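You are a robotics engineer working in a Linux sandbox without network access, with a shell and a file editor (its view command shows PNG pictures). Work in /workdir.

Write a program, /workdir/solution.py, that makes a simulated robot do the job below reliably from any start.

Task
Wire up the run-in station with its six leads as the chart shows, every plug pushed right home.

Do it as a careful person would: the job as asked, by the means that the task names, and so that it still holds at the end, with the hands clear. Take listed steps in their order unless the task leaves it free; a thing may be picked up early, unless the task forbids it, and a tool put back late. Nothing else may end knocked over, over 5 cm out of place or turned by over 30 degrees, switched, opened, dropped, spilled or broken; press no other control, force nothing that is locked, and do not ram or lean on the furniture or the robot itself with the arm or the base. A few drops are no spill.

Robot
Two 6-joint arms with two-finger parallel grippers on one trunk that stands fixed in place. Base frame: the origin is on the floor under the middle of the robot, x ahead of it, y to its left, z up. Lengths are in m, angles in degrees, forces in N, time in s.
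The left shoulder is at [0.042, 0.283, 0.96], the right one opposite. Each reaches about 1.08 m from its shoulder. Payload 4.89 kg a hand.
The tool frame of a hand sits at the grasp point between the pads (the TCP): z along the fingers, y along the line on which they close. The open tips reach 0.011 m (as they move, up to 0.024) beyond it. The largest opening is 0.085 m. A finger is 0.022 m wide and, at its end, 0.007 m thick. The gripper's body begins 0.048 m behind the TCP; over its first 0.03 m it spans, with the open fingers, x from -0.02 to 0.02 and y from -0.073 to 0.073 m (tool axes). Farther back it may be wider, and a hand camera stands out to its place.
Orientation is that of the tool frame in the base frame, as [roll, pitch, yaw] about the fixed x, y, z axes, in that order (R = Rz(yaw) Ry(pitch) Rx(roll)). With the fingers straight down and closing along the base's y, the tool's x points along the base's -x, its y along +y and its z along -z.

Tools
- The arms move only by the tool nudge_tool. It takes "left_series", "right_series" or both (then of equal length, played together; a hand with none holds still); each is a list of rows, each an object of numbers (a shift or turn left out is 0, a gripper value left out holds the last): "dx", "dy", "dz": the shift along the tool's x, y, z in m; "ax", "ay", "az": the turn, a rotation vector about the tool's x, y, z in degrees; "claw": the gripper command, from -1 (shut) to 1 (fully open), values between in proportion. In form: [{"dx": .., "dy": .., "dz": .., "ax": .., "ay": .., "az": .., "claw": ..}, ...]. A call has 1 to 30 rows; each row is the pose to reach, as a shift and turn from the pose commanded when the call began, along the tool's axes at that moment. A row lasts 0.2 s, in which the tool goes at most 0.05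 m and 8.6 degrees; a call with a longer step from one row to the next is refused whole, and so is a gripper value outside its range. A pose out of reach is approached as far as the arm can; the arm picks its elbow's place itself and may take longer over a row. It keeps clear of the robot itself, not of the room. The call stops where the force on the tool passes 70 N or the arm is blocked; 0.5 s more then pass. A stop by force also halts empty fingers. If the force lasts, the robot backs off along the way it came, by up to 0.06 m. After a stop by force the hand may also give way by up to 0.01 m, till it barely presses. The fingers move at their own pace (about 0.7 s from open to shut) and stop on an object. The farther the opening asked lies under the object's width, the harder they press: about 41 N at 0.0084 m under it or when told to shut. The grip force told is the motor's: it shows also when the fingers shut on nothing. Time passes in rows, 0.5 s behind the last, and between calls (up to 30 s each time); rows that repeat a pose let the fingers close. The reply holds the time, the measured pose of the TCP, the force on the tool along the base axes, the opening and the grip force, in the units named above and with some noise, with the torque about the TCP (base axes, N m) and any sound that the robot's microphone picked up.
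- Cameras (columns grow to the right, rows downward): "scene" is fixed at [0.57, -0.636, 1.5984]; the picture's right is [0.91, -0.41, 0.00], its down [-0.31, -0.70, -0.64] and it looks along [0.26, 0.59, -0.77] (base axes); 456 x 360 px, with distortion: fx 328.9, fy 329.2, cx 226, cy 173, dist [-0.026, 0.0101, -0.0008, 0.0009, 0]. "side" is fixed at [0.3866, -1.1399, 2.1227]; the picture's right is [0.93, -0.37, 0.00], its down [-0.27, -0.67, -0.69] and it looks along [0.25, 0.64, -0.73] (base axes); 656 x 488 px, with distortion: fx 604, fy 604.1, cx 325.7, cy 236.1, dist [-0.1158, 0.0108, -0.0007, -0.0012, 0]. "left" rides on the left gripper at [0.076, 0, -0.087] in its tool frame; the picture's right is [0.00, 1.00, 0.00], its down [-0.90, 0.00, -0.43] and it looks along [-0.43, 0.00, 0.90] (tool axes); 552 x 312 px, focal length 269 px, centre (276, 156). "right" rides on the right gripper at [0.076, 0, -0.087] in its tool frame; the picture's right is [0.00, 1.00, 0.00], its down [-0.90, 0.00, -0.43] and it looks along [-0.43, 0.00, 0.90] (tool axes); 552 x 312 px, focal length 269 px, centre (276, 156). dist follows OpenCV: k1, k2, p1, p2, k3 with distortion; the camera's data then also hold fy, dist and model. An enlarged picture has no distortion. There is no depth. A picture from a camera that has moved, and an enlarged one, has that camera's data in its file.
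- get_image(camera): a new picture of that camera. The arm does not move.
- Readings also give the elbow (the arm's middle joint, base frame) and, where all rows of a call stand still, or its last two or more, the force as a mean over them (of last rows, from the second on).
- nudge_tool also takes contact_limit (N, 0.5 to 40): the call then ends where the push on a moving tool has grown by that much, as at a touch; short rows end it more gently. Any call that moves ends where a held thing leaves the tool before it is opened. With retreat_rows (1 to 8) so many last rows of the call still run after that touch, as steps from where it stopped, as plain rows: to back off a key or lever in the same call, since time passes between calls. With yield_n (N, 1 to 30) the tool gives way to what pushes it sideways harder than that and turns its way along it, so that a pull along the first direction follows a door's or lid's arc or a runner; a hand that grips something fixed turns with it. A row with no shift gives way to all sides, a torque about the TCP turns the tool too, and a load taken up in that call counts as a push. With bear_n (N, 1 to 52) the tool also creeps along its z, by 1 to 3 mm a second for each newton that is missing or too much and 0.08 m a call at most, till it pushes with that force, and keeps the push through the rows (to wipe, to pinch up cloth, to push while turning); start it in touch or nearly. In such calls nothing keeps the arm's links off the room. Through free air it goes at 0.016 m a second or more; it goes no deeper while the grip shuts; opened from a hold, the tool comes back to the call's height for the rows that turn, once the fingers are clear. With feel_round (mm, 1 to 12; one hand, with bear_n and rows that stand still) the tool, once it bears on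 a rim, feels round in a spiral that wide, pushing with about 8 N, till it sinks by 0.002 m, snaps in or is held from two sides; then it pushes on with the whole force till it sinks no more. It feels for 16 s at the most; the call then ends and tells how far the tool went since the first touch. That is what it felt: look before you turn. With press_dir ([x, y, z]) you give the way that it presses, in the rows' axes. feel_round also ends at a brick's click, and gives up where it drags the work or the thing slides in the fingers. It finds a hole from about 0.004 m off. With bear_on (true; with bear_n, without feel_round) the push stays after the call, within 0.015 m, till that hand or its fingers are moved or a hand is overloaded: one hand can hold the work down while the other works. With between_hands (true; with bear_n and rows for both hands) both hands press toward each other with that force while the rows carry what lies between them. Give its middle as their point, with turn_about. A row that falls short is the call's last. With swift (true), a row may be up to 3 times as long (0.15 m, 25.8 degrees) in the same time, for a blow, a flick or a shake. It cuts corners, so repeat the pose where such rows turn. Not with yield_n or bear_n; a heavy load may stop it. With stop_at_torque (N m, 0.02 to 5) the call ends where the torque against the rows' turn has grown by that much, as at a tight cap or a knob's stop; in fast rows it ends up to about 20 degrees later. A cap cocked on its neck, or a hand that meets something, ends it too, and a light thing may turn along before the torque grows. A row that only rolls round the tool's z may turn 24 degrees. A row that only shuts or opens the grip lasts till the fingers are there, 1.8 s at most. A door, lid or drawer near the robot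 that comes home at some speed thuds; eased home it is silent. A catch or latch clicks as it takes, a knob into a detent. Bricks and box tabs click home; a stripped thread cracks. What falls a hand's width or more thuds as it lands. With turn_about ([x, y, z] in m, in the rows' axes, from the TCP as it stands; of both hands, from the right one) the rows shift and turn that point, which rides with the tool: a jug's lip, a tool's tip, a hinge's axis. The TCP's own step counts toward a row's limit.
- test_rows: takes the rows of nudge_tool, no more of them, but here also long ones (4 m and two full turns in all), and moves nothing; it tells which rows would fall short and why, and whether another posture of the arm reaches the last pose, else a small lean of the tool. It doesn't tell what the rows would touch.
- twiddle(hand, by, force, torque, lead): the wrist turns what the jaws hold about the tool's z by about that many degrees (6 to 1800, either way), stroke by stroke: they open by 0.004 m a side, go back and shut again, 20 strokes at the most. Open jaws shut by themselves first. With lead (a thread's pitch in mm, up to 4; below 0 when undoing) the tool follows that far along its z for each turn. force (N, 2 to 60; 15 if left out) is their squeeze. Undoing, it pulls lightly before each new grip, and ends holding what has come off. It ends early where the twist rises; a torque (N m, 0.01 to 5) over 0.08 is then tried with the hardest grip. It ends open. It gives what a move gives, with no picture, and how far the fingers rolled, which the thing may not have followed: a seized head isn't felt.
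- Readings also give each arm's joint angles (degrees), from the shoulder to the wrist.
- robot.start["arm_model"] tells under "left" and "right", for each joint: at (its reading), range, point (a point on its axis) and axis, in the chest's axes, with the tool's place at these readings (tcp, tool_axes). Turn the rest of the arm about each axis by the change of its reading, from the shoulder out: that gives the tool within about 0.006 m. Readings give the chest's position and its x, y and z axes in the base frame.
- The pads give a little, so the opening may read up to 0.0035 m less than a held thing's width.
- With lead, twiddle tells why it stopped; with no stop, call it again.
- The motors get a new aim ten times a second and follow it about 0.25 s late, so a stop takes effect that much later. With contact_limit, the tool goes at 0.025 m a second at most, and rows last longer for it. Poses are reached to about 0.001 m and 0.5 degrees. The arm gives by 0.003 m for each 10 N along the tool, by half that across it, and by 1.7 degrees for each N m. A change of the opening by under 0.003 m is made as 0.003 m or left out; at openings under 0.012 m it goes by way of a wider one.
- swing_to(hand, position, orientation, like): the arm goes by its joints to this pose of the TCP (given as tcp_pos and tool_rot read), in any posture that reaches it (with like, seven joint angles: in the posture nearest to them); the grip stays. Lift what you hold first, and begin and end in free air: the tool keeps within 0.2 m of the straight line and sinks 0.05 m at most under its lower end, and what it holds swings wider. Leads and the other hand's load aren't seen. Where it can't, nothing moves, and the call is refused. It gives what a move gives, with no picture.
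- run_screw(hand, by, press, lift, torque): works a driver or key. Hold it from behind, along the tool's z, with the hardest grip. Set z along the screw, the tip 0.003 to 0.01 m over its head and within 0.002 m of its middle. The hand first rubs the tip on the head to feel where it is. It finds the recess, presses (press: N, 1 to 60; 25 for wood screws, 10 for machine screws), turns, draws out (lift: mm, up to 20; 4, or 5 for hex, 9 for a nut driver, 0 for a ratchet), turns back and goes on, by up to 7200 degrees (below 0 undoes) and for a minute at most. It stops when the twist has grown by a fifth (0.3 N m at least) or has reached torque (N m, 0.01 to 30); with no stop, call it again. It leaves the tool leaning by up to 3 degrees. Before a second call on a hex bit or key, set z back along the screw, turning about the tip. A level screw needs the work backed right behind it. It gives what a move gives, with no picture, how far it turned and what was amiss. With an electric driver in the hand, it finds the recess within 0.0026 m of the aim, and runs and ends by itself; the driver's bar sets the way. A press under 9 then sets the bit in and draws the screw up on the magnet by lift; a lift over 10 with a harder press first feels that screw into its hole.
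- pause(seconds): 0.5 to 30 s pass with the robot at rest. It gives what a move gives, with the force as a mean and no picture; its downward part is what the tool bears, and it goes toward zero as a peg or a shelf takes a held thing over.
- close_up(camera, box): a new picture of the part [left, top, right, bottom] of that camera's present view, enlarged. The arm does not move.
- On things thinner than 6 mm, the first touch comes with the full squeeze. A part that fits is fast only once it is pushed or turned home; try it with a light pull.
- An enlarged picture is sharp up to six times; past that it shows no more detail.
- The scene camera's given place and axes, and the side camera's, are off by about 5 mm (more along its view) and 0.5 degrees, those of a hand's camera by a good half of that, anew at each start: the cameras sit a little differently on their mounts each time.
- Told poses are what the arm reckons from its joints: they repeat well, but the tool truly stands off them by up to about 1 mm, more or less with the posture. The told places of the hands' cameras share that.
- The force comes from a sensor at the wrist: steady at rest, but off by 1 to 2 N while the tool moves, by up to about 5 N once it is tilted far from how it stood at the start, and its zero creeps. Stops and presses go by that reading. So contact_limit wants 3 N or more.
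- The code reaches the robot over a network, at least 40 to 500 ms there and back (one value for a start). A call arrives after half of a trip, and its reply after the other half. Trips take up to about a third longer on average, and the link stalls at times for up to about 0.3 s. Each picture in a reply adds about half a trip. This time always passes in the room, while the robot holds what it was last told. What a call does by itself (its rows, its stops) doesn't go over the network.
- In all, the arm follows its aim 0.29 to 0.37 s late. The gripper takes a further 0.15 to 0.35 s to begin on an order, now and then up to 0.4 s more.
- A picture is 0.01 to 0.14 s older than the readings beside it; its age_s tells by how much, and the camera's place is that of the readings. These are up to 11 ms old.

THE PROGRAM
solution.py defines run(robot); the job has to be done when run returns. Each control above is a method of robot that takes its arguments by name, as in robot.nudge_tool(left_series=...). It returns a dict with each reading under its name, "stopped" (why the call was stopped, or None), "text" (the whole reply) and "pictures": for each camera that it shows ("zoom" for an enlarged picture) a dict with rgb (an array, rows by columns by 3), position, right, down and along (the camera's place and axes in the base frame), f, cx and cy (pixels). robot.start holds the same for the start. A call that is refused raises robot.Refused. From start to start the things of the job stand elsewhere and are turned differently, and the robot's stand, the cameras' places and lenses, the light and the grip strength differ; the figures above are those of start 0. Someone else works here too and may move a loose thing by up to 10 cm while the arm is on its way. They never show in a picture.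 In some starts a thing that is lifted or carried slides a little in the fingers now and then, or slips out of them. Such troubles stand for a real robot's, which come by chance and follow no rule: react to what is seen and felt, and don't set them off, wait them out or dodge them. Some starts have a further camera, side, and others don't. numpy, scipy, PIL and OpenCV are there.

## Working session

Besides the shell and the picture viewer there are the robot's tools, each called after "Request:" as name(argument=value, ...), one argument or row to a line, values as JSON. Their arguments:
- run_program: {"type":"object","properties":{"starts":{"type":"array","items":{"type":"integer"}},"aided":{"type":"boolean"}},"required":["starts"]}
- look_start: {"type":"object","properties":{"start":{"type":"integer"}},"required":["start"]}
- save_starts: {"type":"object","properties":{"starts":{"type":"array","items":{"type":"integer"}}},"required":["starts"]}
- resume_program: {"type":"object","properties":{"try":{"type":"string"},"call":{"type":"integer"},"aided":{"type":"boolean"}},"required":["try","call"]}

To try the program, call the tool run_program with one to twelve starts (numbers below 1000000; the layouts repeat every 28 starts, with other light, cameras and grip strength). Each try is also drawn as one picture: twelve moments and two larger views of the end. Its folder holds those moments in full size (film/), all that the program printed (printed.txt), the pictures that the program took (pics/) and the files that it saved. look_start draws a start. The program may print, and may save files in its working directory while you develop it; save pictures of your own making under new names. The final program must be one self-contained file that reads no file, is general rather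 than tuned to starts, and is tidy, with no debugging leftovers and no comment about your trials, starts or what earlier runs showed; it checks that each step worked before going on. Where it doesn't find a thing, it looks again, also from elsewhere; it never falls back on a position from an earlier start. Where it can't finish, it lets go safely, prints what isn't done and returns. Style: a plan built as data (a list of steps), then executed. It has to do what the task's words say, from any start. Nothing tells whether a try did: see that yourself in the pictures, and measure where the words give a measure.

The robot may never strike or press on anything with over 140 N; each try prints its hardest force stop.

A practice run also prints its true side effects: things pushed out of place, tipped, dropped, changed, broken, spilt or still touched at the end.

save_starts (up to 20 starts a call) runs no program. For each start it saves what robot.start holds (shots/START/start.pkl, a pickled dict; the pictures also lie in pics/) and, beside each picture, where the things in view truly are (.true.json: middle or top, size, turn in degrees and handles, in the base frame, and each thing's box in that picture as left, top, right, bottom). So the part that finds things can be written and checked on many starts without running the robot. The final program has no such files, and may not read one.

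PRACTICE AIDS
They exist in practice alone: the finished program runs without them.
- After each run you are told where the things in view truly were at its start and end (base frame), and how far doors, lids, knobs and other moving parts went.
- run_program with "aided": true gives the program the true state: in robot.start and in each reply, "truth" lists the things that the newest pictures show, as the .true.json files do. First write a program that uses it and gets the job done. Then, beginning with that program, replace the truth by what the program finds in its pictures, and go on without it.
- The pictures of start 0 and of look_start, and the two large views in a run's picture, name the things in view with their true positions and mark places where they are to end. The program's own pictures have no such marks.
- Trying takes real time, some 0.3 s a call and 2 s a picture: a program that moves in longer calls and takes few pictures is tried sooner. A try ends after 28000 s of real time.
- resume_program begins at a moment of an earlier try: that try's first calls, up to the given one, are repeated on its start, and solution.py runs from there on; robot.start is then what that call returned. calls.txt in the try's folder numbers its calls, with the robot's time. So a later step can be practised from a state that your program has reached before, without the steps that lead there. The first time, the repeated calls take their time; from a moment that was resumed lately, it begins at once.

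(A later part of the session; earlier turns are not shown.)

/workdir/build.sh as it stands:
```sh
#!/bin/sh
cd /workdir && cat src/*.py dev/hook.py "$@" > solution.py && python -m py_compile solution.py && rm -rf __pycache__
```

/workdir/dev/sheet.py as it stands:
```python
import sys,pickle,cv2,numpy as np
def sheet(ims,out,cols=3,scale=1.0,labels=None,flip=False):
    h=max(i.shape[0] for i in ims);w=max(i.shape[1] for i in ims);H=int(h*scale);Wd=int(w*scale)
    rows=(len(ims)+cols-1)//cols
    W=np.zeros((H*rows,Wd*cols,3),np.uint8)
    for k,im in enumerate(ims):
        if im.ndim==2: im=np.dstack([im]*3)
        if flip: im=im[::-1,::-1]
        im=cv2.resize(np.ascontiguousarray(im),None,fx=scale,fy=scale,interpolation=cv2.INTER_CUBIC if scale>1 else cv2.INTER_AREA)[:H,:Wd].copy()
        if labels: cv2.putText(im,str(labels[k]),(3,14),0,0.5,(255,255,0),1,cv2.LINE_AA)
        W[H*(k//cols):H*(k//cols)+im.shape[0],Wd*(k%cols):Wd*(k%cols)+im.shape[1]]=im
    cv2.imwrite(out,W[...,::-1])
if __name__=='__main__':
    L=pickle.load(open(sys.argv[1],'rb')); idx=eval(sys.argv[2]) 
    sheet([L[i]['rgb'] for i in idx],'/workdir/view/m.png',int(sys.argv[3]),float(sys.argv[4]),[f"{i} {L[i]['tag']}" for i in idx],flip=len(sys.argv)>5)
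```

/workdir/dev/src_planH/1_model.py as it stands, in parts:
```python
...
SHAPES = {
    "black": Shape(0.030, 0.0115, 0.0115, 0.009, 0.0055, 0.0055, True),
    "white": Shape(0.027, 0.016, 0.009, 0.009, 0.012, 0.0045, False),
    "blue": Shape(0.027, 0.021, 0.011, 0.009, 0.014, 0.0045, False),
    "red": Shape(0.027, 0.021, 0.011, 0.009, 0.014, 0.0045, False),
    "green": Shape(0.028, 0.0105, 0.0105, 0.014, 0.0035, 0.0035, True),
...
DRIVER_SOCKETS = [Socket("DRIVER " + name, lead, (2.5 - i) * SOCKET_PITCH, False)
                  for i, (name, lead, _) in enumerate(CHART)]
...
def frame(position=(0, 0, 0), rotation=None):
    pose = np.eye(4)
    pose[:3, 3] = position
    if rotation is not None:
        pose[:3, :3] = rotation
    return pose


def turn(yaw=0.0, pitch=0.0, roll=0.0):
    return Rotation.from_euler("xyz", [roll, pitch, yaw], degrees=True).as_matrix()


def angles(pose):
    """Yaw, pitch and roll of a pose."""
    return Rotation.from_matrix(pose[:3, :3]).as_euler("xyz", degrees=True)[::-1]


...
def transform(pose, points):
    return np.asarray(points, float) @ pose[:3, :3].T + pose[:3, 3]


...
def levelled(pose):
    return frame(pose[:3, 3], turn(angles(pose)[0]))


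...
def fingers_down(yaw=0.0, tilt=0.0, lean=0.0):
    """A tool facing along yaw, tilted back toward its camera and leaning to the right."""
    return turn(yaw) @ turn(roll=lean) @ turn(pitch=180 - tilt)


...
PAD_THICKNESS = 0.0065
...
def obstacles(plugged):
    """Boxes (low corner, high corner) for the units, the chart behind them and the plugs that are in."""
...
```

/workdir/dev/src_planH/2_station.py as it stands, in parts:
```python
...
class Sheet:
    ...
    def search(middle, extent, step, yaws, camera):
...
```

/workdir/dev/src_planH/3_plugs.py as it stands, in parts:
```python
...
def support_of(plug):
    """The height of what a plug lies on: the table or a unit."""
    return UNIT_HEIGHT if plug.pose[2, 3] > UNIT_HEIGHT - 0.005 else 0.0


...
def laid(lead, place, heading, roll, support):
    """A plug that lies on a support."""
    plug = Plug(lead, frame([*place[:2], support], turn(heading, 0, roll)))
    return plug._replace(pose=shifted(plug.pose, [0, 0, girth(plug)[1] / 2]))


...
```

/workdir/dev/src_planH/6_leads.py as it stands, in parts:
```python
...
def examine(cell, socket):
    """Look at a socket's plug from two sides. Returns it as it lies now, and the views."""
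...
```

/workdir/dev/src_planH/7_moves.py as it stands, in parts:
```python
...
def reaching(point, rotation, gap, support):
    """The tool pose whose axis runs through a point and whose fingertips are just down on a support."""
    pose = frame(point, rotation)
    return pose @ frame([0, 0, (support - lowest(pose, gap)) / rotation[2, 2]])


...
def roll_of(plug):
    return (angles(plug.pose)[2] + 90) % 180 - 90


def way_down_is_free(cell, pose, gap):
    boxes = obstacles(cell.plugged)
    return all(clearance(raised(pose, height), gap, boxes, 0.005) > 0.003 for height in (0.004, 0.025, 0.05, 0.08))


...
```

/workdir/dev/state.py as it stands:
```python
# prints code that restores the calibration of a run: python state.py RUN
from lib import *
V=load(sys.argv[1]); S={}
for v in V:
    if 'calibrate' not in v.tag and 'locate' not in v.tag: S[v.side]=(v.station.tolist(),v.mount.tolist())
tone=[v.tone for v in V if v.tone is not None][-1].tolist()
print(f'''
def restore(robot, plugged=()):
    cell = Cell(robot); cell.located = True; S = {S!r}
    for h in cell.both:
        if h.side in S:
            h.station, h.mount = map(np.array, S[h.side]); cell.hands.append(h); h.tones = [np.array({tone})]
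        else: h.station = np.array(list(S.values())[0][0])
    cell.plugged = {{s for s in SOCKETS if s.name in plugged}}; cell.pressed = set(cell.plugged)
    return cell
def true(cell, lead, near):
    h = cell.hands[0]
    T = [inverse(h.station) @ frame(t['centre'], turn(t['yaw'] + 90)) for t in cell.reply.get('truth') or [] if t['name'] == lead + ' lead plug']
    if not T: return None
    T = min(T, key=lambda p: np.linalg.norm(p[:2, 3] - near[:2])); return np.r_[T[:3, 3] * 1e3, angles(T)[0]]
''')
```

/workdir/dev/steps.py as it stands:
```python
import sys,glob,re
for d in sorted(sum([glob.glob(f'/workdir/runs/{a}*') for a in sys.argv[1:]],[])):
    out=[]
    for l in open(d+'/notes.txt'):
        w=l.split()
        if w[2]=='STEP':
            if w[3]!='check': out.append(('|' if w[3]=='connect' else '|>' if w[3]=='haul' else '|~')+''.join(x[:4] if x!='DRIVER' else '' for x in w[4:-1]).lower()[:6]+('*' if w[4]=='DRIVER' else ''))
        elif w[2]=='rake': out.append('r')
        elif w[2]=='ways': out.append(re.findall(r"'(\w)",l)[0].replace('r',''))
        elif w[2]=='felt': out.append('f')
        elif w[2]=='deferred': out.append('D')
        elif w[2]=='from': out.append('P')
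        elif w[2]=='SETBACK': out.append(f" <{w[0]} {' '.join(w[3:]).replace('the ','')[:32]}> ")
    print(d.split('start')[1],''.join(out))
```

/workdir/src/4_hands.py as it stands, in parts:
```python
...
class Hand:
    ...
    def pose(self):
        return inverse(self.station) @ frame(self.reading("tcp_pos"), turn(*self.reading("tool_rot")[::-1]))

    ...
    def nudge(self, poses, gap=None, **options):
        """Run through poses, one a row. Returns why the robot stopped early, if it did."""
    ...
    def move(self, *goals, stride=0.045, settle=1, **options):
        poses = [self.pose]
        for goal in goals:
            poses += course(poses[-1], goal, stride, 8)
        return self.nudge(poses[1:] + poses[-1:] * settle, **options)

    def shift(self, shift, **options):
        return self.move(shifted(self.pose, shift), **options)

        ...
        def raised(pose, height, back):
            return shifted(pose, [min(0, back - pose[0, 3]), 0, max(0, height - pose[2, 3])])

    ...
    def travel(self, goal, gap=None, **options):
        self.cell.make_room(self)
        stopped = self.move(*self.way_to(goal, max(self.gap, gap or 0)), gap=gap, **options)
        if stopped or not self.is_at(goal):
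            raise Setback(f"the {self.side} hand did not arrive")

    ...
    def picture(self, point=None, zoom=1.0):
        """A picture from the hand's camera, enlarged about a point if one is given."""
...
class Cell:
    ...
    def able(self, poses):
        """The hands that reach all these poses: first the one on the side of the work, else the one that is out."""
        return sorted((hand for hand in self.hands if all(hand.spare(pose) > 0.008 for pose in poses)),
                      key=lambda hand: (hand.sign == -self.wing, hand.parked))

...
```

```bash
cd /workdir; python dev/steps.py 026_start170 026_start173 026_start171 026_start174; awk '$1>=585 && $1<=615' runs/026_start170/moves.txt | cut -c1-260; awk '$1>=400 && $1<=615' runs/026_start170/notes.txt | cut -c1-200
```

```text
170 |>netwb|>lampb|>dockbrb|>poweunb|>readb|>dockac|~out1*rrrrb|~lamp*r|powe*|scan*|out2*bb|>netwb|net*bbbb <503 yellow plug stays entangled> |>netwb|net*bcb <601 right hand did not arrive>  <603 right hand did not arrive>  <604 right hand did not arrive>  <605 right hand did not arrive>  <606 right hand did not arrive>  <607 right hand did not arrive>  <608 right hand did not arrive>  <609 right hand did not arrive>  <610 right hand did not arrive>  <611 right hand did not arrive> 
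171 |>netwb|>dockbb|>lamprb|>poweunb|>readb|>dockab|powe* <205 black lead may have slid over ta> |scan*b|out2*D|powe* <274 black lead may have slid over ta> |out2*b <302 something lies under fingers> |powe*b|out2*b <414 red plug is no longer where it w> |>netwb|>lampb|net*b|lamp*b|out1*|dockb|lamp|netw|docka|read|poweun|out2*b <817 something lies under fingers> |out2*cc
173 |~lamp*b|>netwb|>lampb|>dockbb|>poweunb|>readb|>dockab|~out1*rr|powe*b|scan*b|out2*b|>netwb|>lampb|~out1*r|net*b <544 something lies under fingers> |net*b <575 fingers did not shut on lead alo> |lamp*b <601 something lies under fingers> |out1*b|lamp*b|net*b <719 something lies under fingers> |read|netw|dockb|lamp|docka|poweun|net*b <914 fingers did not shut on lead alo> |net*bbbc <1008 yellow plug stays entangled> |net*ccbb <1098 yellow plug stays entangled> |net*ccbb <1189 yellow plug stays entangled> |net*cc <1240 something lies under fingers> |net*b <1273 something lies under fingers> |net*c <1305 something lies under fingers> 
174 |>netwb|>lampb|>dockbb|>poweunb|>readb|>dockab|~scan*b <204 fingers did not shut on lead alo> |~out1*r|~lamp*|~out2*|~scan*b <299 fingers did not shut on lead alo> |~scan*b <342 fingers did not shut on lead alo> |powe*|scan*b <409 fingers did not shut on lead alo> |out2*D|scan*b <456 fingers did not shut on lead alo> |out2*bbb|scan*b <594 fingers did not shut on lead alo> |>netwb|>lampb|>dockbb|net*b <727 something lies under fingers> |lamp*b <756 something lies under fingers> |net*b <785 something lies under fingers> |out1*b|lamp*c|net*b|dockb|lamp|netw|docka|read|poweunb|scan*
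586 1258.9 r travel<hover [-131.2  -81.4  103.9] [-76.7  -0.2  -0.3] F [ 0.6  0.1 -0.2] g 17.1 0.0 stops so far: 1, the hardest at 70 N
587 1260.7 r hover<set_free [-129.4  -81.7   53.3] [-76.1   0.3   0.1] F [0.  0.3 0.2] g 17.1 0.0 stops so far: 1, the hardest at 70 N
589 1262.3 r touch_down<come_down [-130.7  -81.    46.2] [-76.1  -0.2   0.1] F [ 0.3 -0.   0.2] g 17.1 0.0 stops so far: 1, the hardest at 70 N
590 1265.8 r touch_down<come_down [-130.   -81.6   24.4] [-76.1  -0.2   0.1] F [0.3 0.6 0.3] g 17.1 0.0 stops so far: 1, the hardest at 70 N stopped in row 14 (right hand): the force on the tool changed by as much as was asked; the
591 1266.9 r shut<set_free [-130.3  -81.5   25.4] [-76.1  -0.2   0.1] F [0.4 0.2 0. ] g 17.1 0.0 stops so far: 1, the hardest at 70 N
592 1268.9 r set_gap<shut [-130.2  -81.5   25.3] [-76.6  -0.2   0.1] F [0.4 0.2 0. ] g 12.8 39.2 stops so far: 1, the hardest at 70 N
593 1273.5 r carry<carry_to [-130.5  -81.9   98.7] [-76.6  -0.2   0.1] F [ 0.   0.  -0.4] g 12.8 39.8 stops so far: 1, the hardest at 70 N
594 1276.1 r carry<carry_to [-137.3 -112.1  101.2] [-89.9   0.3  54.7] F [ 0.1 -1.9 -1.7] g 12.8 40.2 stops so far: 1, the hardest at 70 N
595 1277.7 r touch_down<lay_down [-137.4 -112.2   86.2] [-89.9   0.3  54.6] F [ 0.6 -1.9 -1. ] g 12.8 40.1 stops so far: 1, the hardest at 70 N
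596 1278.9 r touch_down<lay_down [-137.4 -112.2   86.3] [-89.9   0.3  54.6] F [ 0.9 -1.9 -1. ] g 12.8 40.0 stops so far: 1, the hardest at 70 N
597 1280.1 r touch_down<lay_down [-137.4 -112.2   86.3] [-89.9   0.3  54.6] F [ 0.5 -1.9 -0.9] g 12.8 39.5 stops so far: 1, the hardest at 70 N
598 1281.2 r lay_down<move_aside [-137.3 -112.1   88.5] [-89.9   0.3  54.6] F [ 1.1 -1.9 -0.8] g 12.8 39.9 stops so far: 1, the hardest at 70 N
599 1283.2 r set_gap<let_go [-137.3 -112.1   88.5] [-89.9   0.3  54.6] F [ 0.8 -1.8 -0.7] g 17.7 0.0 stops so far: 1, the hardest at 70 N
600 1284.2 r let_go<lay_down [-140.7 -111.9   90.7] [-89.9   0.3  54.6] F [ 1.  -2.3 -1.3] g 17.7 0.1 stops so far: 1, the hardest at 70 N
601 1285.8 r travel<look [-140.7 -111.9   90.7] [-89.9   0.3  54.6] F [ 1.1 -2.  -1. ] g 85.3 0.0 stops so far: 1, the hardest at 70 N
602 1287.6 r recover<attempt [-141.2 -112.1  138.3] [-89.9   0.3  54.6] F [ 0.6 -2.  -1.4] g 85.3 0.0 stops so far: 1, the hardest at 70 N
603 1288.6 r travel<look [-140.1 -117.3  141.2] [-88.5  -0.3  54.2] F [ 0.7 -1.8 -1. ] g 85.3 0.0 stops so far: 1, the hardest at 70 N
604 1289.6 r travel<look [-140.3 -117.2  141.3] [-88.5  -0.3  54.2] F [ 0.4 -1.9 -0.9] g 85.3 0.1 stops so far: 1, the hardest at 70 N
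605 1290.6 r travel<look [-140.3 -117.2  141.3] [-88.5  -0.3  54.2] F [ 0.5 -1.8 -0.8] g 85.3 0.1 stops so far: 1, the hardest at 70 N
606 1291.6 r travel<look [-140.3 -117.2  141.3] [-88.5  -0.3  54.2] F [ 0.7 -1.6 -0.7] g 85.3 0.1 stops so far: 1, the hardest at 70 N
607 1292.6 r travel<look [-140.3 -117.2  141.3] [-88.5  -0.3  54.2] F [ 0.4 -1.8 -0.7] g 85.3 0.1 stops so far: 1, the hardest at 70 N
608 1293.6 r travel<look [-140.3 -117.2  141.2] [-88.5  -0.3  54.2] F [ 0.6 -2.  -0.9] g 85.3 0.0 stops so far: 1, the hardest at 70 N
609 1294.8 r travel<look [-140.3 -117.2  141.3] [-88.5  -0.3  54.2] F [ 0.4 -2.  -0.9] g 85.3 0.1 stops so far: 1, the hardest at 70 N
610 1295.8 r travel<look [-140.3 -117.2  141.3] [-88.5  -0.3  54.2] F [ 0.6 -1.8 -0.9] g 85.3 0.0 stops so far: 1, the hardest at 70 N
611 1296.8 r travel<look [-140.3 -117.2  141.3] [-88.5  -0.3  54.2] F [ 0.4 -1.8 -1. ] g 85.3 0.1 stops so far: 1, the hardest at 70 N
612 1297.8 r park<attempt [-140.3 -117.2  141.3] [-88.5  -0.3  54.2] F [ 0.8 -1.9 -0.9] g 85.3 0.0 stops so far: 1, the hardest at 70 N
401 v104 ways [(3, 'body'), (3, 'body'), (7, 'body'), (10, 'body'), (12, 'body')]
404 v105 hover yellow [ 0.1  0.   0.3  0.  -0.   1.3] 0.12
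406 v105 touch 0.5 11.6
408 v105 closed 12.8 40.1
408 v105 move aside yellow [-175.3 -464.3    8. ] [-135. -575.    6.] -90.0 [ 55 -55]
423 v109 survey black [[-182, 528, 6, 90]]
423 v109 survey white [[-136, 508, 4, 82]]
423 v109 survey blue [[-183, -59, 6, 135], [-92, -544, 5, -97]]
423 v109 survey red [[-98, 440, 6, 82]]
423 v109 survey green [[-93, -69, 5, 105], [-189, -579, 5, -112]]
423 v109 survey yellow [[-160, -44, 7, 98], [-145, -577, 6, -90]]
423 v109 STEP connect DRIVER NET 902.9
427 v111 examined yellow [-160.8  -42.8    7.7] [96.2 -1.9 88.9] True 0.12
427 v111 crowding 101.25 0.0 0.3
429 v112 ways [(3, 'body'), (7, 'body'), (7, 'body'), (12, 'body'), (18, 'body')]
432 v113 hover yellow [-0.   0.1 -0.2  0.   0.1  0.9] 0.15
434 v113 touch 5.0 11.7
436 v113 closed 12.8 40.0
436 v113 move aside yellow [-160.9  -42.9    7.7] [-130.   -32.9    6. ] 96.0 [-55  55]
447 v115 examined yellow [-116.8  -28.9    7.6] [92.4 -1.5 88.9] True 0.15
447 v115 crowding 22.5 0.0 0.3
449 v116 ways [(17, 'body'), (18, 'body'), (22, 'body'), (23, 'body'), (27, 'body')]
452 v117 hover yellow [-0.2  0.1 -0.1  0.  -0.   1. ] 0.13
454 v117 touch 0.5 11.7
456 v117 closed 13.3 39.7
456 v117 move aside yellow [-116.9  -29.1    7.7] [-155.   -29.1    6. ] 92.0 [ 55 -55]
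467 v119 examined yellow [-143.8  -26.5    8.4] [95.3 -1.3 89.8] True 0.1
467 v119 crowding 0.0 0.0 1.1
469 v120 ways [(32, 'body'), (32, 'body'), (37, 'body'), (37, 'body'), (42, 'body')]
472 v121 hover yellow [ 0.1 -0.5 -0.1 -0.   0.   0.8] 0.13
474 v121 touch 0.4 11.5
476 v121 closed 12.8 39.6
476 v121 move aside yellow [-143.9  -26.4    7.8] [-180.     3.6    6. ] 95.0 [-55  55]
487 v123 examined yellow [-167.2    6.8    7.5] [96.9 -0.3 89.1] True 0.12
487 v123 crowding 0.0 0.0 0.1
489 v124 ways [(47, 'body'), (47, 'body'), (52, 'body'), (52, 'body'), (57, 'body')]
492 v125 hover yellow [-0.1 -0.1 -0.2  0.   0.1  0.9] 0.13
494 v125 touch 0.4 11.7
496 v125 closed 12.8 40.1
496 v125 move aside yellow [-167.4    6.7    7.4] [-135.    16.7    6. ] 97.0 [ 55 -55]
503 v125 SETBACK the yellow plug stays entangled
512 v129 survey black [[-182, 528, 6, 90]]
512 v129 survey white [[-136, 508, 4, 82]]
512 v129 survey blue [[-206, -48, 6, 120], [-91, -547, 6, -105]]
512 v129 survey red [[-98, 440, 6, 82]]
512 v129 survey green [[-93, -65, 5, 98], [-189, -581, 5, -105]]
512 v129 survey yellow [[-125, 21, 6, 90], [-133, -515, 6, -90]]
512 v129 STEP haul NETWORK 1097.4
516 v131 examined yellow [-133.4 -514.6    8. ] [-89.   -2.   90.2] True 0.11
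518 v132 ways [(2, 'body'), (2, 'body'), (7, 'body'), (7, 'body'), (12, 'body')]
521 v133 hover yellow [ 0.1 -0.5  0.1 -0.   0.  -0.2] 0.12
523 v133 touch 0.5 11.5
525 v133 closed 12.8 39.9
525 v133 move aside yellow [-133.5 -514.7    7.5] [-135. -575.    6.] -90.0 [-55  55]
540 v137 survey black [[-181, 529, 6, 90]]
540 v137 survey white [[-135, 509, 4, 82]]
540 v137 survey blue [[-206, -48, 6, 120], [-92, -546, 6, -105]]
540 v137 survey red [[-98, 440, 6, 82]]
540 v137 survey green [[-94, -64, 5, 98], [-189, -581, 5, -105]]
540 v137 survey yellow [[-130, -42, 6, 90], [-148, -576, 6, -90]]
540 v137 STEP connect DRIVER NET 1158.2
544 v139 examined yellow [-130.6  -42.7    7.9] [91.5  0.3 89.6] True 0.1
544 v139 crowding 0.0 0.0 0.6
546 v140 ways [(62, 'body'), (62, 'body'), (67, 'body'), (67, 'body'), (72, 'body')]
549 v141 hover yellow [ 0.  -0.4  0.1  0.   0.1  0.9] 0.13
551 v141 touch 0.3 11.6
553 v141 closed 13.3 40.2
553 v141 move aside yellow [-130.6  -42.6    7.5] [-150.   -62.6    6. ] 92.0 [-55  55]
564 v143 examined yellow [-140.5  -58.8    7.1] [102.9  -1.   89.1] True 0.13
564 v143 crowding 0.0 0.0 -0.2
566 v144 ways [(72, 'cable'), (76, 'cable'), (77, 'body'), (77, 'body'), (79, 'cable')]
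570 v144 touch 0.2 2.0
572 v144 closed 2.3 40.5
572 v144 move aside yellow [-140.5  -58.8    7.1] [-130.   -78.8    6. ] 100.0 (0,)
583 v146 examined yellow [-130.8  -78.6    7.4] [103.7  -0.6  88.9] True 0.13
583 v146 crowding 0.0 0.0 0.0
585 v147 ways [(77, 'body'), (77, 'body'), (82, 'body'), (82, 'body'), (87, 'cable')]
588 v148 hover yellow [-0.2  0.3 -0.2  0.   0.1  0.8] 0.13
590 v148 touch 0.4 11.7
592 v148 closed 12.8 39.2
592 v148 move aside yellow [-131.   -78.8    7.7] [-125.  -108.8    6. ] 90.0 [ 55 -55]
601 v148 SETBACK the right hand did not arrive
603 v148 SETBACK the right hand did not arrive
604 v148 SETBACK the right hand did not arrive
605 v148 SETBACK the right hand did not arrive
606 v148 SETBACK the right hand did not arrive
607 v148 SETBACK the right hand did not arrive
608 v148 SETBACK the right hand did not arrive
609 v148 SETBACK the right hand did not arrive
610 v148 SETBACK the right hand did not arrive
611 v148 SETBACK the right hand did not arrive
```

```bash
cd /workdir; awk '$1>=212 && $1<=228' runs/026_start170/moves.txt | cut -c1-300; sed -n 595,606p runs/026_start170/calls.txt | cut -c1-400
```

```text
212 466.4 r travel<look [-82.7 -34.7 142.7] [55.   0.4  0.1] F [ 0.3  0.4 -0.6] g 85.3 0.2
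214 470.6 r travel<look [-41.6 -12.8 141.2] [-55.   -0.2  -0.1] F [ 0.1 -0.1  0. ] g 85.3 0.0
216 474.1 r travel<look [-117.8  -24.1  329.2] [0.1 8.  0.4] F [-0.4  0.8 -0.6] g 85.3 0.0
218 477.1 r travel<rake [-56.6 -23.3 106.7] [ 0.  -8.1 -0.3] F [ 0.8 -0.1  0.1] g 0.0 32.3
219 481.4 r rake<set_free [-16.3 -23.1  47.1] [-0.1 -7.9  0.2] F [ 0.4 -0.2 -0.5] g 0.0 32.3
220 482.3 r touch_down<rake [-16.3 -23.   43.2] [-0.1 -7.9  0.2] F [ 0.7 -0.   0. ] g 0.0 32.3
221 484.3 r touch_down<rake [-16.3 -23.3  36.2] [ 0.  -8.  -0.3] F [ 0.4  0.2 -0.2] g 0.0 32.1 stopped in row 6 (right hand): the force on the tool changed by as much as was asked; the 
222 486.4 r rake<set_free [-37.  -23.5  36.2] [ 0.  -7.9 -0.3] F [-0.7 -0.1  1.6] g 0.0 32.0 stops so far: 1, the hardest at 70 N stopped in row 7 (right hand): the force on the tool passed its limit at 70 N (the reading
223 488.1 r rake<set_free [-57.1 -23.5 116.4] [ 0.  -8.1 -0.3] F [ 0.4  0.1 -0.3] g 0.0 32.3 stops so far: 1, the hardest at 70 N
224 490.5 r travel<look [-83.4 -35.2 142.1] [55.  -0.1 -0.2] F [ 0.3  0.6 -0.6] g 85.3 0.1 stops so far: 1, the hardest at 70 N
226 494.8 r travel<look [-55.  -12.2 140.8] [-55.1   0.2  -0.1] F [-0.1  0.3 -0.3] g 85.3 0.0 stops so far: 1, the hardest at 70 N
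228 498.3 r travel<look [-117.8  -24.7  329.1] [0.1 8.  0.2] F [-0.1  0.6 -0.3] g 85.3 0.0 stops so far: 1, the hardest at 70 N
595 1277.7 s nudge_tool
596 1278.9 s nudge_tool
597 1280.1 s nudge_tool
598 1281.2 s nudge_tool
599 1283.2 s nudge_tool
600 1284.2 s nudge_tool
601 1285.8 s nudge_tool
602 1287.6 s nudge_tool
603 1288.6 s nudge_tool
604 1289.6 s nudge_tool
605 1290.6 s nudge_tool
606 1291.6 s nudge_tool
```

```bash
cd /workdir/dev; cat ov.py; python ov.py '026_start173:[0,2,3,4,5,7,9,-1]'; awk '$1>=440 && $1<=730' ../runs/026_start173/notes.txt | grep -v -E "survey (black|white|red)|hover|pressed|entered|in hand|socket|seated" | cut -c1-170
```

```text
from lib import *
def mosaics(run):
    V=load(run); T=[v for v in V if 'survey' in v.tag and abs(v.point[2])<.01 and min(abs(abs(v.point[1])-.15),abs(abs(v.point[1])-.45))<.01]
    G=[];out=[]
    for v in T:
        if G and v.index==G[-1][-1].index+1 and len(G[-1])<4: G[-1].append(v)
        else: G.append([v])
    for T in G:
        s=level_sheet([-.115,0,.005],(1.32,.33),.0014); P=s.points()
        im=np.zeros(s.size[::-1]+(3,),np.uint8); best=np.full(s.size[::-1],9.)
        for v in T:
            f=v.flatten(s); dd=np.abs(P[...,1]-v.point[1]); m=(f.max(-1)>0)&(dd<best); im[m]=f[m]; best[m]=dd[m]
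        out.append((im,f"{run.split('start')[1]} c{T[0].call} t{T[0].clock:.0f}"))
    return out
if __name__=='__main__':
    A=[]
    for a in sys.argv[1:]:
        run,_,sel=a.partition(':'); M=mosaics(run); A+=[M[i] for i in eval(sel) if i<len(M)] if sel else M
    show([a[0] for a in A],2,1,[a[1] for a in A])
452 v126 survey blue [[-52, -44, 6, 98], [-92, -566, 6, -82]]
452 v126 survey green [[-135, 165, 5, 105], [-106, -364, 5, -90]]
452 v126 survey yellow [[-121, 95, 6, 68], [-176, -430, 6, -90]]
452 v126 STEP haul NETWORK 1035.8
456 v128 examined yellow [-175.8 -429.7    7. ] [-91.5  -1.    3.1] True 0.09
458 v129 ways [(2, 'body'), (2, 'body'), (7, 'body'), (7, 'body'), (12, 'body')]
463 v130 touch 0.4 9.0
465 v130 closed 15.2 31.8
465 v130 move aside yellow [-175.6 -429.6    7. ] [-180. -575.    6.] -90.0 (0,)
472 v130 STEP haul LAMP 1087.5
476 v132 examined green [-105.9 -364.5    6.1] [-92.9  -1.3   0. ] True 0.13
478 v133 ways [(2, 'body'), (4, 'body'), (7, 'body'), (12, 'body'), (13, 'body')]
483 v134 touch 0.8 5.2
485 v134 closed 10.7 31.9
485 v134 move aside green [-105.5 -364.9    6.1] [-135.  -575.     5.2] -90.0 (0,)
501 v138 survey blue [[-52, -44, 6, 98], [-92, -566, 6, -82]]
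501 v138 survey green [[-142, -58, 5, 90], [-135, -579, 5, -105]]
501 v138 survey yellow [[-127, -49, 6, 82], [-180, -576, 6, -90]]
501 v138 STEP draw_out DRIVER OUT 1 1156.9
506 v140 examined blue [-52.5 -44.2   7.1] [99.6  0.3 -9.5] True 0.15
508 v141 ways [(57, 'rake'), (62, 'rake'), (306, 'cable'), (327, 'cable')]
512 v141 rake blue 1.0 [-28.5 -44.2  24.8]
518 v143 examined blue [-77.5 -45.    6.6] [104.3   0.9  -7.3] True 0.16
527 v147 survey blue [[-78, -44, 6, 105], [-91, -567, 6, -82]]
527 v147 survey green [[-142, -58, 5, 90], [-135, -581, 5, -105]]
527 v147 survey yellow [[-126, -48, 6, 75], [-180, -576, 6, -90]]
527 v147 STEP connect DRIVER NET 1218.2
532 v149 examined yellow [-126.3  -46.3    6.5] [81.8 -1.  -1.6] True 0.18
532 v149 crowding 193.5 27.0 0.3
534 v150 ways [(31, 'body'), (35, 'body'), (42, 'body'), (44, 'body'), (53, 'body')]
542 v151 brushed 14.9
544 v151 touch 11.4 9.0
544 v151 SETBACK something lies under the fingers
554 v155 survey blue [[-77, -45, 6, 105], [-92, -566, 6, -82]]
554 v155 survey green [[-142, -56, 5, 90], [-135, -581, 5, -105]]
554 v155 survey yellow [[-127, -47, 6, 82], [-180, -576, 6, -90]]
554 v155 STEP connect DRIVER NET 1276.2
559 v157 examined yellow [-126.2  -47.2    7. ] [81.5  2.8 45.8] True 0.28
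559 v157 crowding 198.0 11.25 -2.4
561 v158 ways [(36, 'body'), (37, 'body'), (37, 'body'), (59, 'body'), (70, 'body')]
569 v159 brushed 15.9
571 v159 touch 15.7 15.8
573 v159 closed 0.0 21.3
575 v159 SETBACK the fingers did not shut on the lead alone
584 v163 survey blue [[-79, -45, 6, 105], [-92, -566, 6, -82]]
584 v163 survey green [[-141, -59, 5, 90], [-135, -581, 5, -105]]
584 v163 survey yellow [[-121, -47, 6, 82], [-180, -576, 6, -90]]
584 v163 STEP connect DRIVER LAMP 1341.7
589 v165 examined green [-141.   -54.4    2.5] [91.1 11.3  0.1] True 0.24
589 v165 crowding 141.75 20.25 -2.6
591 v166 ways [(30, 'body'), (35, 'body'), (35, 'body'), (39, 'body'), (43, 'body')]
599 v167 brushed 13.5
601 v167 touch 7.9 5.2
601 v167 SETBACK something lies under the fingers
611 v171 survey blue [[-79, -45, 6, 105], [-92, -566, 6, -82]]
611 v171 survey green [[-141, -59, 5, 90], [-135, -579, 5, -105]]
611 v171 survey yellow [[-116, -48, 6, 75], [-180, -574, 6, -90]]
611 v171 STEP connect DRIVER OUT 1 1400.2
616 v173 examined blue [-78.9 -44.6   6.9] [105.    1.   -9.3] True 0.15
616 v173 crowding 29.25 2.25 -0.2
618 v174 ways [(2, 'body'), (2, 'body'), (7, 'body'), (9, 'body'), (12, 'body')]
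623 v175 touch 0.6 8.0
625 v175 closed 21.1 31.6
625 v175 move aside blue [-79.  -44.6   6.9] [-190.   -64.6    5.5] 100.0 (0,)
636 v177 examined blue [-190.4  -62.6    6.7] [105.9   0.8  -6.6] True 0.15
636 v177 crowding 4.5 2.25 0.1
641 v178 touch 0.5
643 v178 closed 21.1 32.2
656 v180 STEP connect DRIVER LAMP 1516.3
660 v182 examined green [-141.4  -53.8    4. ] [93.9  2.8 -0.1] True 0.18
660 v182 crowding 47.25 13.5 -1.3
665 v183 touch 6.5
668 v184 ways [(48, 'body'), (53, 'body'), (61, 'body'), (61, 'body'), (67, 'body')]
673 v185 touch 1.0 5.2
675 v185 closed 10.7 31.8
675 v185 move aside green [-142.3  -53.4    4. ] [-195.   -53.4    5.2] 95.0 (0,)
686 v187 examined green [-194.2  -50.7    6. ] [94.6  0.1 -0. ] True 0.06
686 v187 crowding 0.0 0.0 0.7
691 v188 touch 0.5
693 v188 closed 10.7 31.8
708 v190 STEP connect DRIVER NET 1638.1
712 v192 examined yellow [-117.4  -46.4    7.7] [79.9  2.  88.7] True 0.29
712 v192 crowding 63.0 135.0 0.3
714 v193 ways [(49, 'body'), (54, 'body'), (55, 'body'), (72, 'body'), (116, 'body')]
719 v194 touch 17.6 11.8
719 v194 SETBACK something lies under the fingers
```

View /workdir/dev/view/m.png

```text
The path /workdir/dev/view/m.png does not exist. Please provide a valid path.
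```

```bash
cd /workdir/dev; cat lib.py; ls -la ../view | head
```

```text
import glob,pickle,sys,time,os
sys.path.insert(0,'/workdir/dev')
from sheet import sheet as contact
for _f in sorted(glob.glob('/workdir/src/*.py')): exec(compile(open(_f).read(),_f,'exec'))
def note(*a): print(*a)
np.set_printoptions(precision=1,suppress=True,linewidth=200)
def load(run):
    d=run if run.startswith('/') else sorted(glob.glob(f'/workdir/runs/{run}*'))[-1]
    out=[]
    with open(d+'/views.pkl','rb') as f:
        while True:
            try: x=pickle.load(f)
            except Exception: break
            v=View.__new__(View); v.maps=v.tone=None; v.__dict__.update(x); v.rgb=cv2.imdecode(x['rgb'],1); v.index=len(out); out.append(v)
    return out
def show(ims,cols=3,scale=1.0,labels=None,flip=False): contact(ims,'/workdir/view/m.png',cols,scale,labels,flip)
def showv(V,cols=3,scale=1.0): show([v.rgb for v in V],cols,scale,[f"{v.index} c{v.call} {v.tag.split('<')[0]}" for v in V],True)
def body_pose(t):
    c=t['name'].split()[0]; sh=SHAPES[c]
    return c, t['pose']@frame([-(sh.tip-RELIEF)/2,0,0])
def draw(v,plug,col=(255,0,255),im=None,k=1):
    im=cv2.resize(v.rgb,None,fx=k,fy=k,interpolation=cv2.INTER_CUBIC) if im is None else im
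    for part in plug_parts(plug.lead):
        h=cv2.convexHull(np.int32(((v.project(transform(plug.pose,part))+.5)*k-.5)*16)); cv2.polylines(im,[h],True,col,1,cv2.LINE_AA,4)
    return im
def crop(v,plug,size=.035,out=200,extra=()):
    c=v.project(plug.pose[:3,3]); r=size*v.focal/transform(inverse(v.pose),plug.pose[:3,3])[2]; k=out/2/r
    w=View.__new__(View); w.__dict__.update(v.__dict__); w.focal=v.focal*k; w.centre=(v.centre-c)*k+out/2
    w.rgb=cv2.warpAffine(v.rgb,np.array([[k,0,out/2-k*c[0]],[0,k,out/2-k*c[1]]]),(out,out),flags=cv2.INTER_CUBIC)
    im=draw(w,plug)
    for p in extra: draw(w,p,(0,255,255),im)
    return im
PAL=dict(black=(90,90,90),white=(255,255,255),red=(255,0,0),blue=(0,80,255),green=(0,220,0),yellow=(255,220,0))
def classes(v): return np.clip(sum(lead_maps(v)[c][...,None]*np.array(PAL[c]) for c in PAL),0,255).astype(np.uint8)
if __name__=='__main__':
    V=load(sys.argv[1]); showv([V[i] for i in eval(sys.argv[2]) if i<len(V)],int(sys.argv[3]),float(sys.argv[4]))
total 15776
drwxr-xr-x 2 agent agent    4096 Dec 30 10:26 .
drwxr-xr-x 9 agent agent    4096 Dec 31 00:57 ..
-rw-r--r-- 1 agent agent  774028 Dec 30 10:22 0_left.png
-rw-r--r-- 1 agent agent  713032 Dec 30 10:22 0_right.png
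-rw-r--r-- 1 agent agent  798585 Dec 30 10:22 0_scene.png
-rw-r--r-- 1 agent agent 1459794 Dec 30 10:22 0_side.png
-rw-r--r-- 1 agent agent 2430363 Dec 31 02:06 m.png
-rw-r--r-- 1 agent agent 2790804 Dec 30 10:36 m1.png
-rw-r--r-- 1 agent agent 3089883 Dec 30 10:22 sides0.png
```

View /workdir/view/m.png

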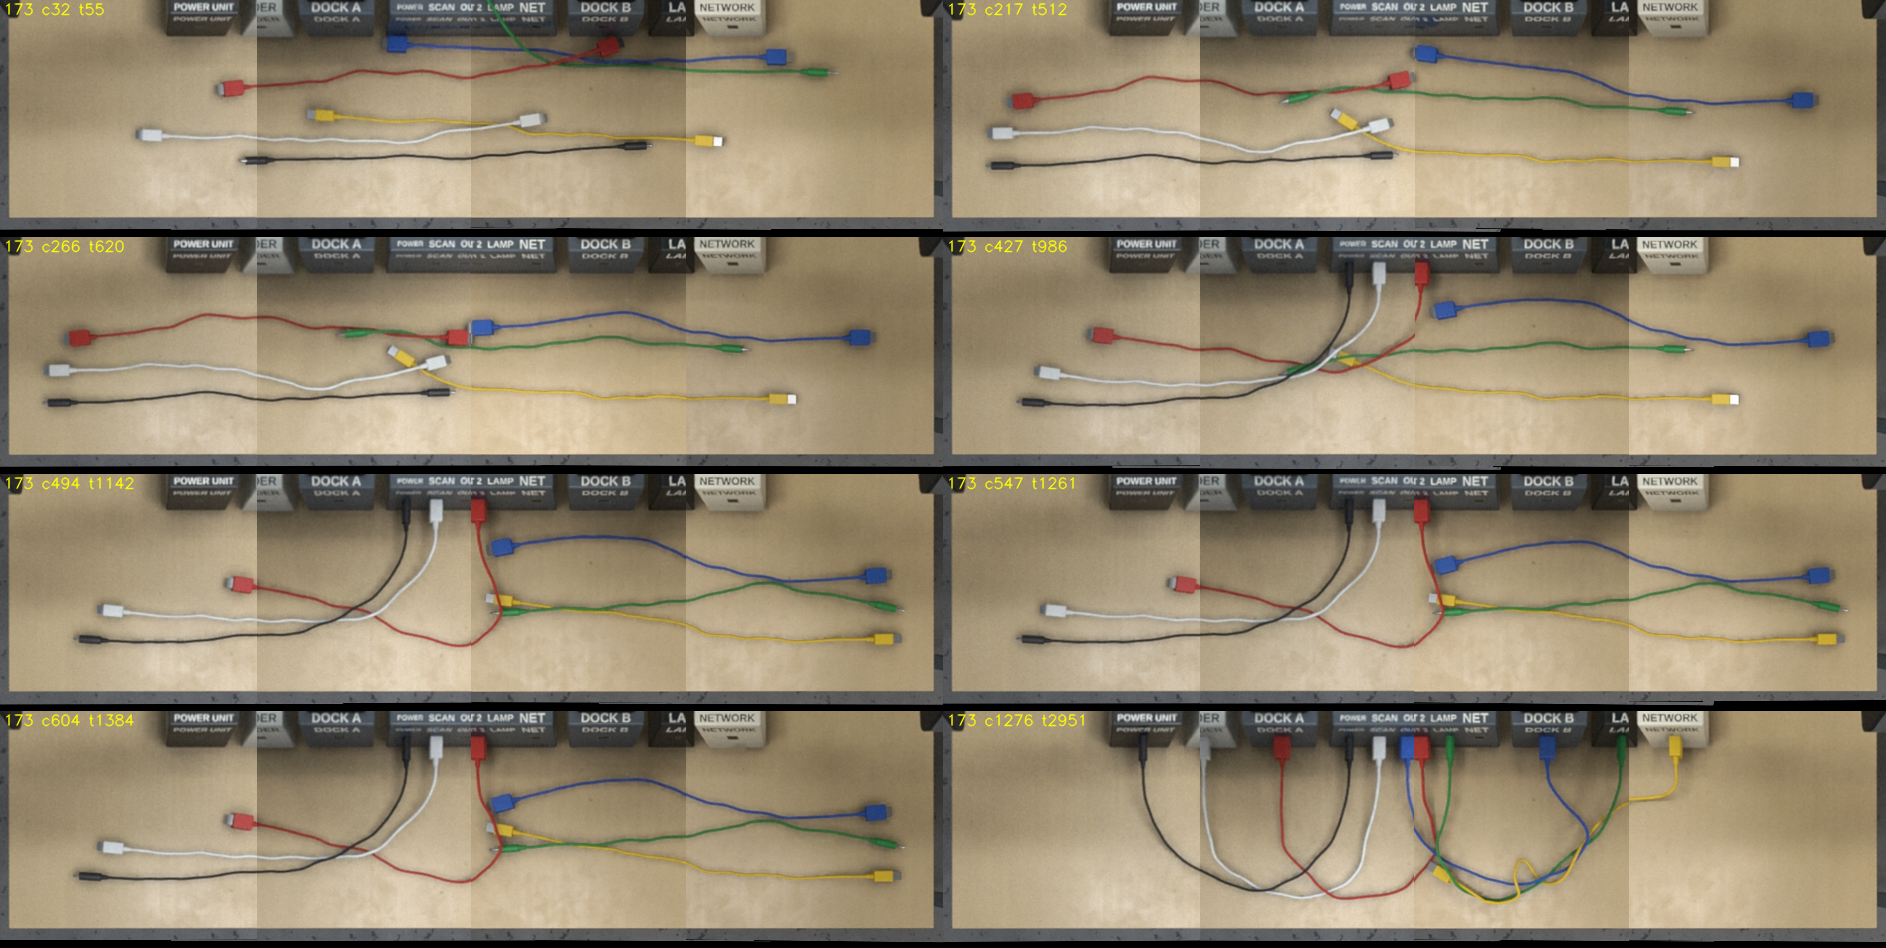

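```bash
cd /workdir/dev; awk '$1>=880' ../runs/026_start173/notes.txt | grep -v -E "survey|hover|pressed|entered|in hand|socket|seated|ways" | cut -d' ' -f1,3- | cut -c1-110 | head -120
```

```text
883 touch 0.2
885 closed 11.8 31.7
898 STEP connect DRIVER NET 2088.9
903 examined yellow [-125.6  -52.     8.3] [ 56.9  -1.4 -59.6] True 0.2
903 crowding 105.75 36.0 -1.0
910 touch 13.9 15.6
912 closed 0.0 25.7
914 SETBACK the fingers did not shut on the lead alone
923 STEP connect DRIVER NET 2140.9
928 examined yellow [-125.4  -47.7    6.9] [49.  -0.4  6.9] True 0.13
928 crowding 139.5 67.5 0.1
938 brushed 13.9
940 touch 4.7 9.0
942 closed 13.3 31.7
942 move aside yellow [-125.2  -47.6    6.9] [-145.    22.4    6. ] 90.0 [-55  55]
953 examined yellow [-133.3   23.8    8.6] [81.   3.2 89. ] True 0.13
953 crowding 6.75 0.0 1.3
960 touch 0.9 11.7
962 closed 12.9 31.4
962 move aside yellow [-133.3   23.7    8.8] [-170.    33.7    6. ] 90.0 [ 55 -55]
973 examined yellow [-155.3   33.2    8.3] [81.9 -0.5 89.1] True 0.11
973 crowding 0.0 0.0 1.0
980 touch 0.9 11.7
982 closed 12.9 32.4
982 move aside yellow [-155.3   33.     7.9] [-120.   33.    6.] 82.0 [-55  55]
993 examined yellow [-110.4   31.     8.7] [70.   2.7 86.3] True 0.12
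993 crowding 22.5 4.5 1.1
999 touch 0.8 2.0
1001 closed 2.2 31.3
1001 move aside yellow [-110.4   31.     8.7] [-85.  31.   6.] 70.0 (0,)
1008 SETBACK the yellow plug stays entangled
1017 STEP connect DRIVER NET 2354.8
1022 examined yellow [-128.4   35.7    9.2] [102.3   5.4  89.4] True 0.11
1022 crowding 0.0 0.0 1.9
1028 touch 0.7 2.0
1030 closed 2.2 31.5
1030 move aside yellow [-128.4   35.7    9.2] [-175.    35.7    6. ] 100.0 (0,)
1041 examined yellow [-171.1   39.4    8.7] [99.3 -0.1 89.9] True 0.12
1041 crowding 0.0 0.0 1.4
1047 touch 0.9 2.0
1049 closed 3.0 32.1
1049 move aside yellow [-171.1   39.4    8.7] [-145.    39.4    6. ] 90.0 (0,)
1060 examined yellow [-142.4   40.     8.3] [86.9  1.9 89.2] True 0.1
1060 crowding 0.0 0.0 0.9
1069 touch 1.1 11.6
1071 closed 12.9 31.3
1071 move aside yellow [-142.3   40.     8. ] [-170.   30.    6.] 87.0 [ 55 -55]
1082 examined yellow [-159.4   30.5    8.3] [87.4 -1.1 88.7] True 0.11
1082 crowding 0.0 0.0 0.9
1089 touch 0.9 11.8
1091 closed 12.9 31.7
1091 move aside yellow [-159.2   30.3    7.8] [-120.    40.3    6. ] 87.0 [-55  55]
1098 SETBACK the yellow plug stays entangled
1108 STEP connect DRIVER NET 2570.9
1113 examined yellow [-110.5   40.2    9.3] [79.7  4.3 88.6] True 0.13
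1113 crowding 0.0 4.5 1.9
1121 touch 0.9 2.0
1123 closed 2.2 31.6
1123 move aside yellow [-110.5   40.2    9.3] [-100.    10.2    6. ] 80.0 (0,)
1134 examined yellow [-130.8   11.5   10.1] [104.9   6.3 100.5] True 0.13
1134 crowding 45.0 2.25 1.9
1140 touch 0.8 2.0
1142 closed 1.9 32.6
1142 move aside yellow [-130.8   11.5   10.1] [-145.    31.5    6. ] 100.0 (0,)
1153 examined yellow [-135.6   33.1    9.7] [93.1  5.5 89.6] True 0.11
1153 crowding 0.0 0.0 2.4
1160 touch 0.8 11.5
1162 closed 12.9 31.5
1162 move aside yellow [-135.5   33.     8.7] [-175.    3.    6.] 90.0 [ 55 -55]
1173 examined yellow [-181.4   19.7   10.4] [122.9   8.2  92.7] True 0.13
1173 crowding 0.0 0.0 2.9
1180 touch 0.9 12.2
1182 closed 13.3 31.9
1182 move aside yellow [-181.5   19.5    9.3] [-210.   -30.5    6. ] 100.0 [ 55 -55]
1189 SETBACK the yellow plug stays entangled
1199 STEP connect DRIVER NET 2787.4
1204 examined yellow [-205.    -2.8    9.6] [132.3   7.6  91. ] True 0.15
1204 crowding 31.5 0.0 2.3
1210 touch 0.9 2.0
1212 closed 2.2 32.0
1212 move aside yellow [-205.    -2.8    9.6] [-210.   -32.8    6. ] 100.0 (0,)
1223 examined yellow [-172.6  -44.5    9.4] [53.9  5.6 -0.8] True 0.17
1223 crowding 72.0 87.75 3.3
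1228 touch 4.4
1238 brushed 4.5
1240 touch 2.7 2.0
1240 SETBACK something lies under the fingers
1250 STEP connect DRIVER NET 2898.6
1255 examined yellow [-171.6  -45.6    8.3] [52.9  4.7  0.2] True 0.18
1255 crowding 72.0 123.75 2.3
1260 touch 4.2
1271 brushed 13.2
1273 touch 14.0 9.9
1273 SETBACK something lies under the fingers
1283 STEP connect DRIVER NET 2964.2
1288 examined yellow [-177.9  -41.8    8.4] [59.3  4.7  0.4] True 0.12
1288 crowding 123.75 78.75 2.3
1293 touch 10.0
1303 brushed 4.4
1305 touch 4.5 2.0
1305 SETBACK something lies under the fingers
```

```bash
cd /workdir/dev; python - <<'E'
from lib import *
import re
# statistics of on-edge handling over recent runs: lead, lean used, roll seen at the next examine of that lead
for d in sorted(glob.glob('/workdir/runs/02[1-6]_*')):
    L=open(d+'/notes.txt').read().splitlines(); out=[]; pend=None
    for l in L:
        m=re.search(r'move aside (\w+) .*\] \S+ \[ ?(-?55)',l)
        if m: pend=m.group(1); out.append(f' {pend[0]}{"+" if m.group(2)=="55" else "-"}'); continue
        m=re.search(r'examined (\w+) +\[.*?\] \[(.*?)\]',l)
        if m and pend:
            out.append(f'>{float(m.group(2).split()[2]):.0f}' if m.group(1)==pend else '>?'); pend=None
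    if out: print(d.split('/')[-1],''.join(out))
E
```

```text
021_start118  w->57 w->70 w->73 w->? w->62 w->61 w->61 w->62 w->? b->9
022_start155  y->-59 y->93 y+>13
023_start155  y->85 y->91 y->?
025_start155  y->?
026_start170  y+>89 y->89 y+>90 y->89 y+>90 y->90 y->89 y+
026_start173  y->89 y+>89 y->86 y+>89 y->89 y+>93 y+>91
```

```bash
cd /workdir/dev; python state.py 026_start170 > /tmp/s170.py; python state.py 026_start173 > /tmp/s173.py; python state.py 021_start118 > /tmp/s118.py
cat > /tmp/top.py <<'E'

def toppling_path(cell, plug, way, drop=0.003):
    shape = SHAPES[plug.lead]
    base = laid(plug.lead, plug.pose[:3, 3], angles(plug.pose)[0], 90, support_of(plug)).pose
    pivot = levelled(base) @ frame([0, way * shape.height / 2, -shape.width / 2])
    arm = np.array([0, -way * shape.height, shape.width - drop])
    edges = [arm - [0, way * 0.006, 0]] + [turn(roll=-way * angle) @ arm for angle in range(0, 91, 10)]
    places = transform(pivot, np.array(edges) - [0, way * PAD_THICKNESS, 0])
    boxes = obstacles(cell.plugged)
    yaw = (angles(base)[0] + 90) % 180 - 90
    for tilt, about in product((0, 10, 20), (0, 180)):
        poses = [reaching(place, fingers_down(yaw + about, tilt), 0, place[2]) for place in places]
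        hands = cell.able(poses + [raised(poses[0], 0.08)])
        if hands and all(way_down_is_free(cell, pose, 0) for pose in (poses[0], poses[-1])):
            return hands[0], poses

def topple(cell, plug, way):
    hand, poses = toppling_path(cell, plug, way)
    hand.travel(raised(poses[0], 0.07), gap=0, settle=0)
    a = hand.move(raised(poses[0], 0.015), stride=0.02, settle=0)
    a = hand.move(poses[0], stride=0.005, contact_limit=6)
    b = hand.nudge(poses[1:] + poses[-1:], contact_limit=8)
    print('topple', way, a, b, (hand.pose[:3, 3] - poses[-1][:3, 3]) * 1e3, hand.force)
    hand.picture(plug.pose[:3, 3], 2)
    hand.shift([0, 0, 0.07], stride=0.02, settle=0)

def look(cell, socket):
    plug, views = examine(cell, socket)
    print(plug.pose[:3, 3] * 1e3, angles(plug.pose))
    return plug
E
cat > /tmp/e1.py <<'E'
def run(robot):
    cell = restore(robot, ("DRIVER POWER", "DRIVER SCAN", "DRIVER OUT 2"))
    cell.both[0].parked = True
    socket = DRIVER_SOCKETS[5]; cell.wing = -1
    cell.loose[socket] = laid('yellow', (-0.160, -0.044), 98, 90, 0)
    plug = look(cell, socket)
    for way in (-1, 1, -1):
        if abs(roll_of(plug)) < 30: break
        topple(cell, plug, way)
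        plug = look(cell, socket)
E
cd ..; ./build.sh /tmp/s170.py /tmp/top.py /tmp/e1.py
```

```text
(no output)
```

Request:
resume_program(
  try="026_start170",
  call=423,
)

```text
start 170: the program ran to its end; ended at 971 s after 34 calls; force stops 1, the hardest at 70 N; side effects: none; picture: runs/027_start170/film.png
truly, at the start (base frame, m): black station lead middle [0.571, -0.418, 0.743]; black lead plug middle [0.772, -0.246, 0.746], turned -52.0 degrees; black lead plug middle [0.366, -0.585, 0.746], turned 126.0 degrees; white station lead middle [0.684, -0.324, 0.743]; white lead plug middle [0.903, -0.175, 0.744], turned -56.0 degrees; white lead plug middle [0.454, -0.454, 0.744], turned 116.0 degrees; blue station lead middle [0.527, -0.641, 0.743]; blue lead plug middle [0.71, -0.45, 0.745], turned -49.0 degrees; blue lead plug middle [0.332, -0.821, 0.745], turned 131.0 degrees; red station lead middle [0.62, -0.464, 0.743]; red lead plug middle [0.823, -0.293, 0.745], turned -50.0 degrees; red lead plug middle [0.418, -0.636, 0.745], turned 130.0 degrees; green station lead middle [0.444, -0.684, 0.743]; green lead plug middle [0.653, -0.518, 0.746], turned -55.0 degrees; green lead plug middle [0.243, -0.861, 0.745], turned 129.0 degrees; yellow station lead middle [0.54, -0.493, 0.743]
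truly, at the end (base frame, m): black station lead middle [0.717, -0.261, 0.749]; black lead plug middle [0.873, -0.056, 0.746], turned -42.0 degrees; black lead plug middle [0.685, -0.48, 0.774], turned -135.0 degrees; white station lead middle [0.712, -0.288, 0.751]; white lead plug middle [0.892, -0.101, 0.744], turned -49.0 degrees; white lead plug middle [0.659, -0.507, 0.774], turned -135.0 degrees; blue station lead middle [0.369, -0.703, 0.743]; blue lead plug middle [0.46, -0.472, 0.746], turned 0.0 degrees; blue lead plug middle [0.18, -0.877, 0.745], turned 125.0 degrees; red station lead middle [0.676, -0.35, 0.748]; red lead plug middle [0.87, -0.177, 0.745], turned -55.0 degrees; red lead plug middle [0.605, -0.561, 0.774], turned -135.0 degrees; green station lead middle [0.319, -0.709, 0.744]; green lead plug middle [0.515, -0.537, 0.746], turned 152.0 degrees; green lead plug middle [0.083, -0.835, 0.746], turned -63.0 degrees; yellow station lead middle [0.306, -0.672, 0.745]
[-160.8  -42.9    7.4] [96.1 -2.1 88.8]
topple -1 None stopped in row 10 (right hand): the force on the tool changed by as much as was asked; the commanded pose now lies on the row's line, as far along as the tool got [-4.4 -0.1  3.4] [-0.3  0.  -0.2]
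[-152.9  -42.2    7.9] [89.5 -1.6 88.5]
topple 1 None stopped in row 11 (right hand): the force on the tool changed by as much as was asked; the commanded pose now lies on the row's line, as far along as the tool got [2.8 0.5 3.5] [0.  0.4 0.7]
[-159.4  -42.6    8. ] [95.1 -2.6 88.5]
topple -1 None None [ 0.9  0.3 -0.1] [-0.2 -0.2  0. ]
[-131.9  -44.1    8.7] [73.4 -3.2 89.5]
```

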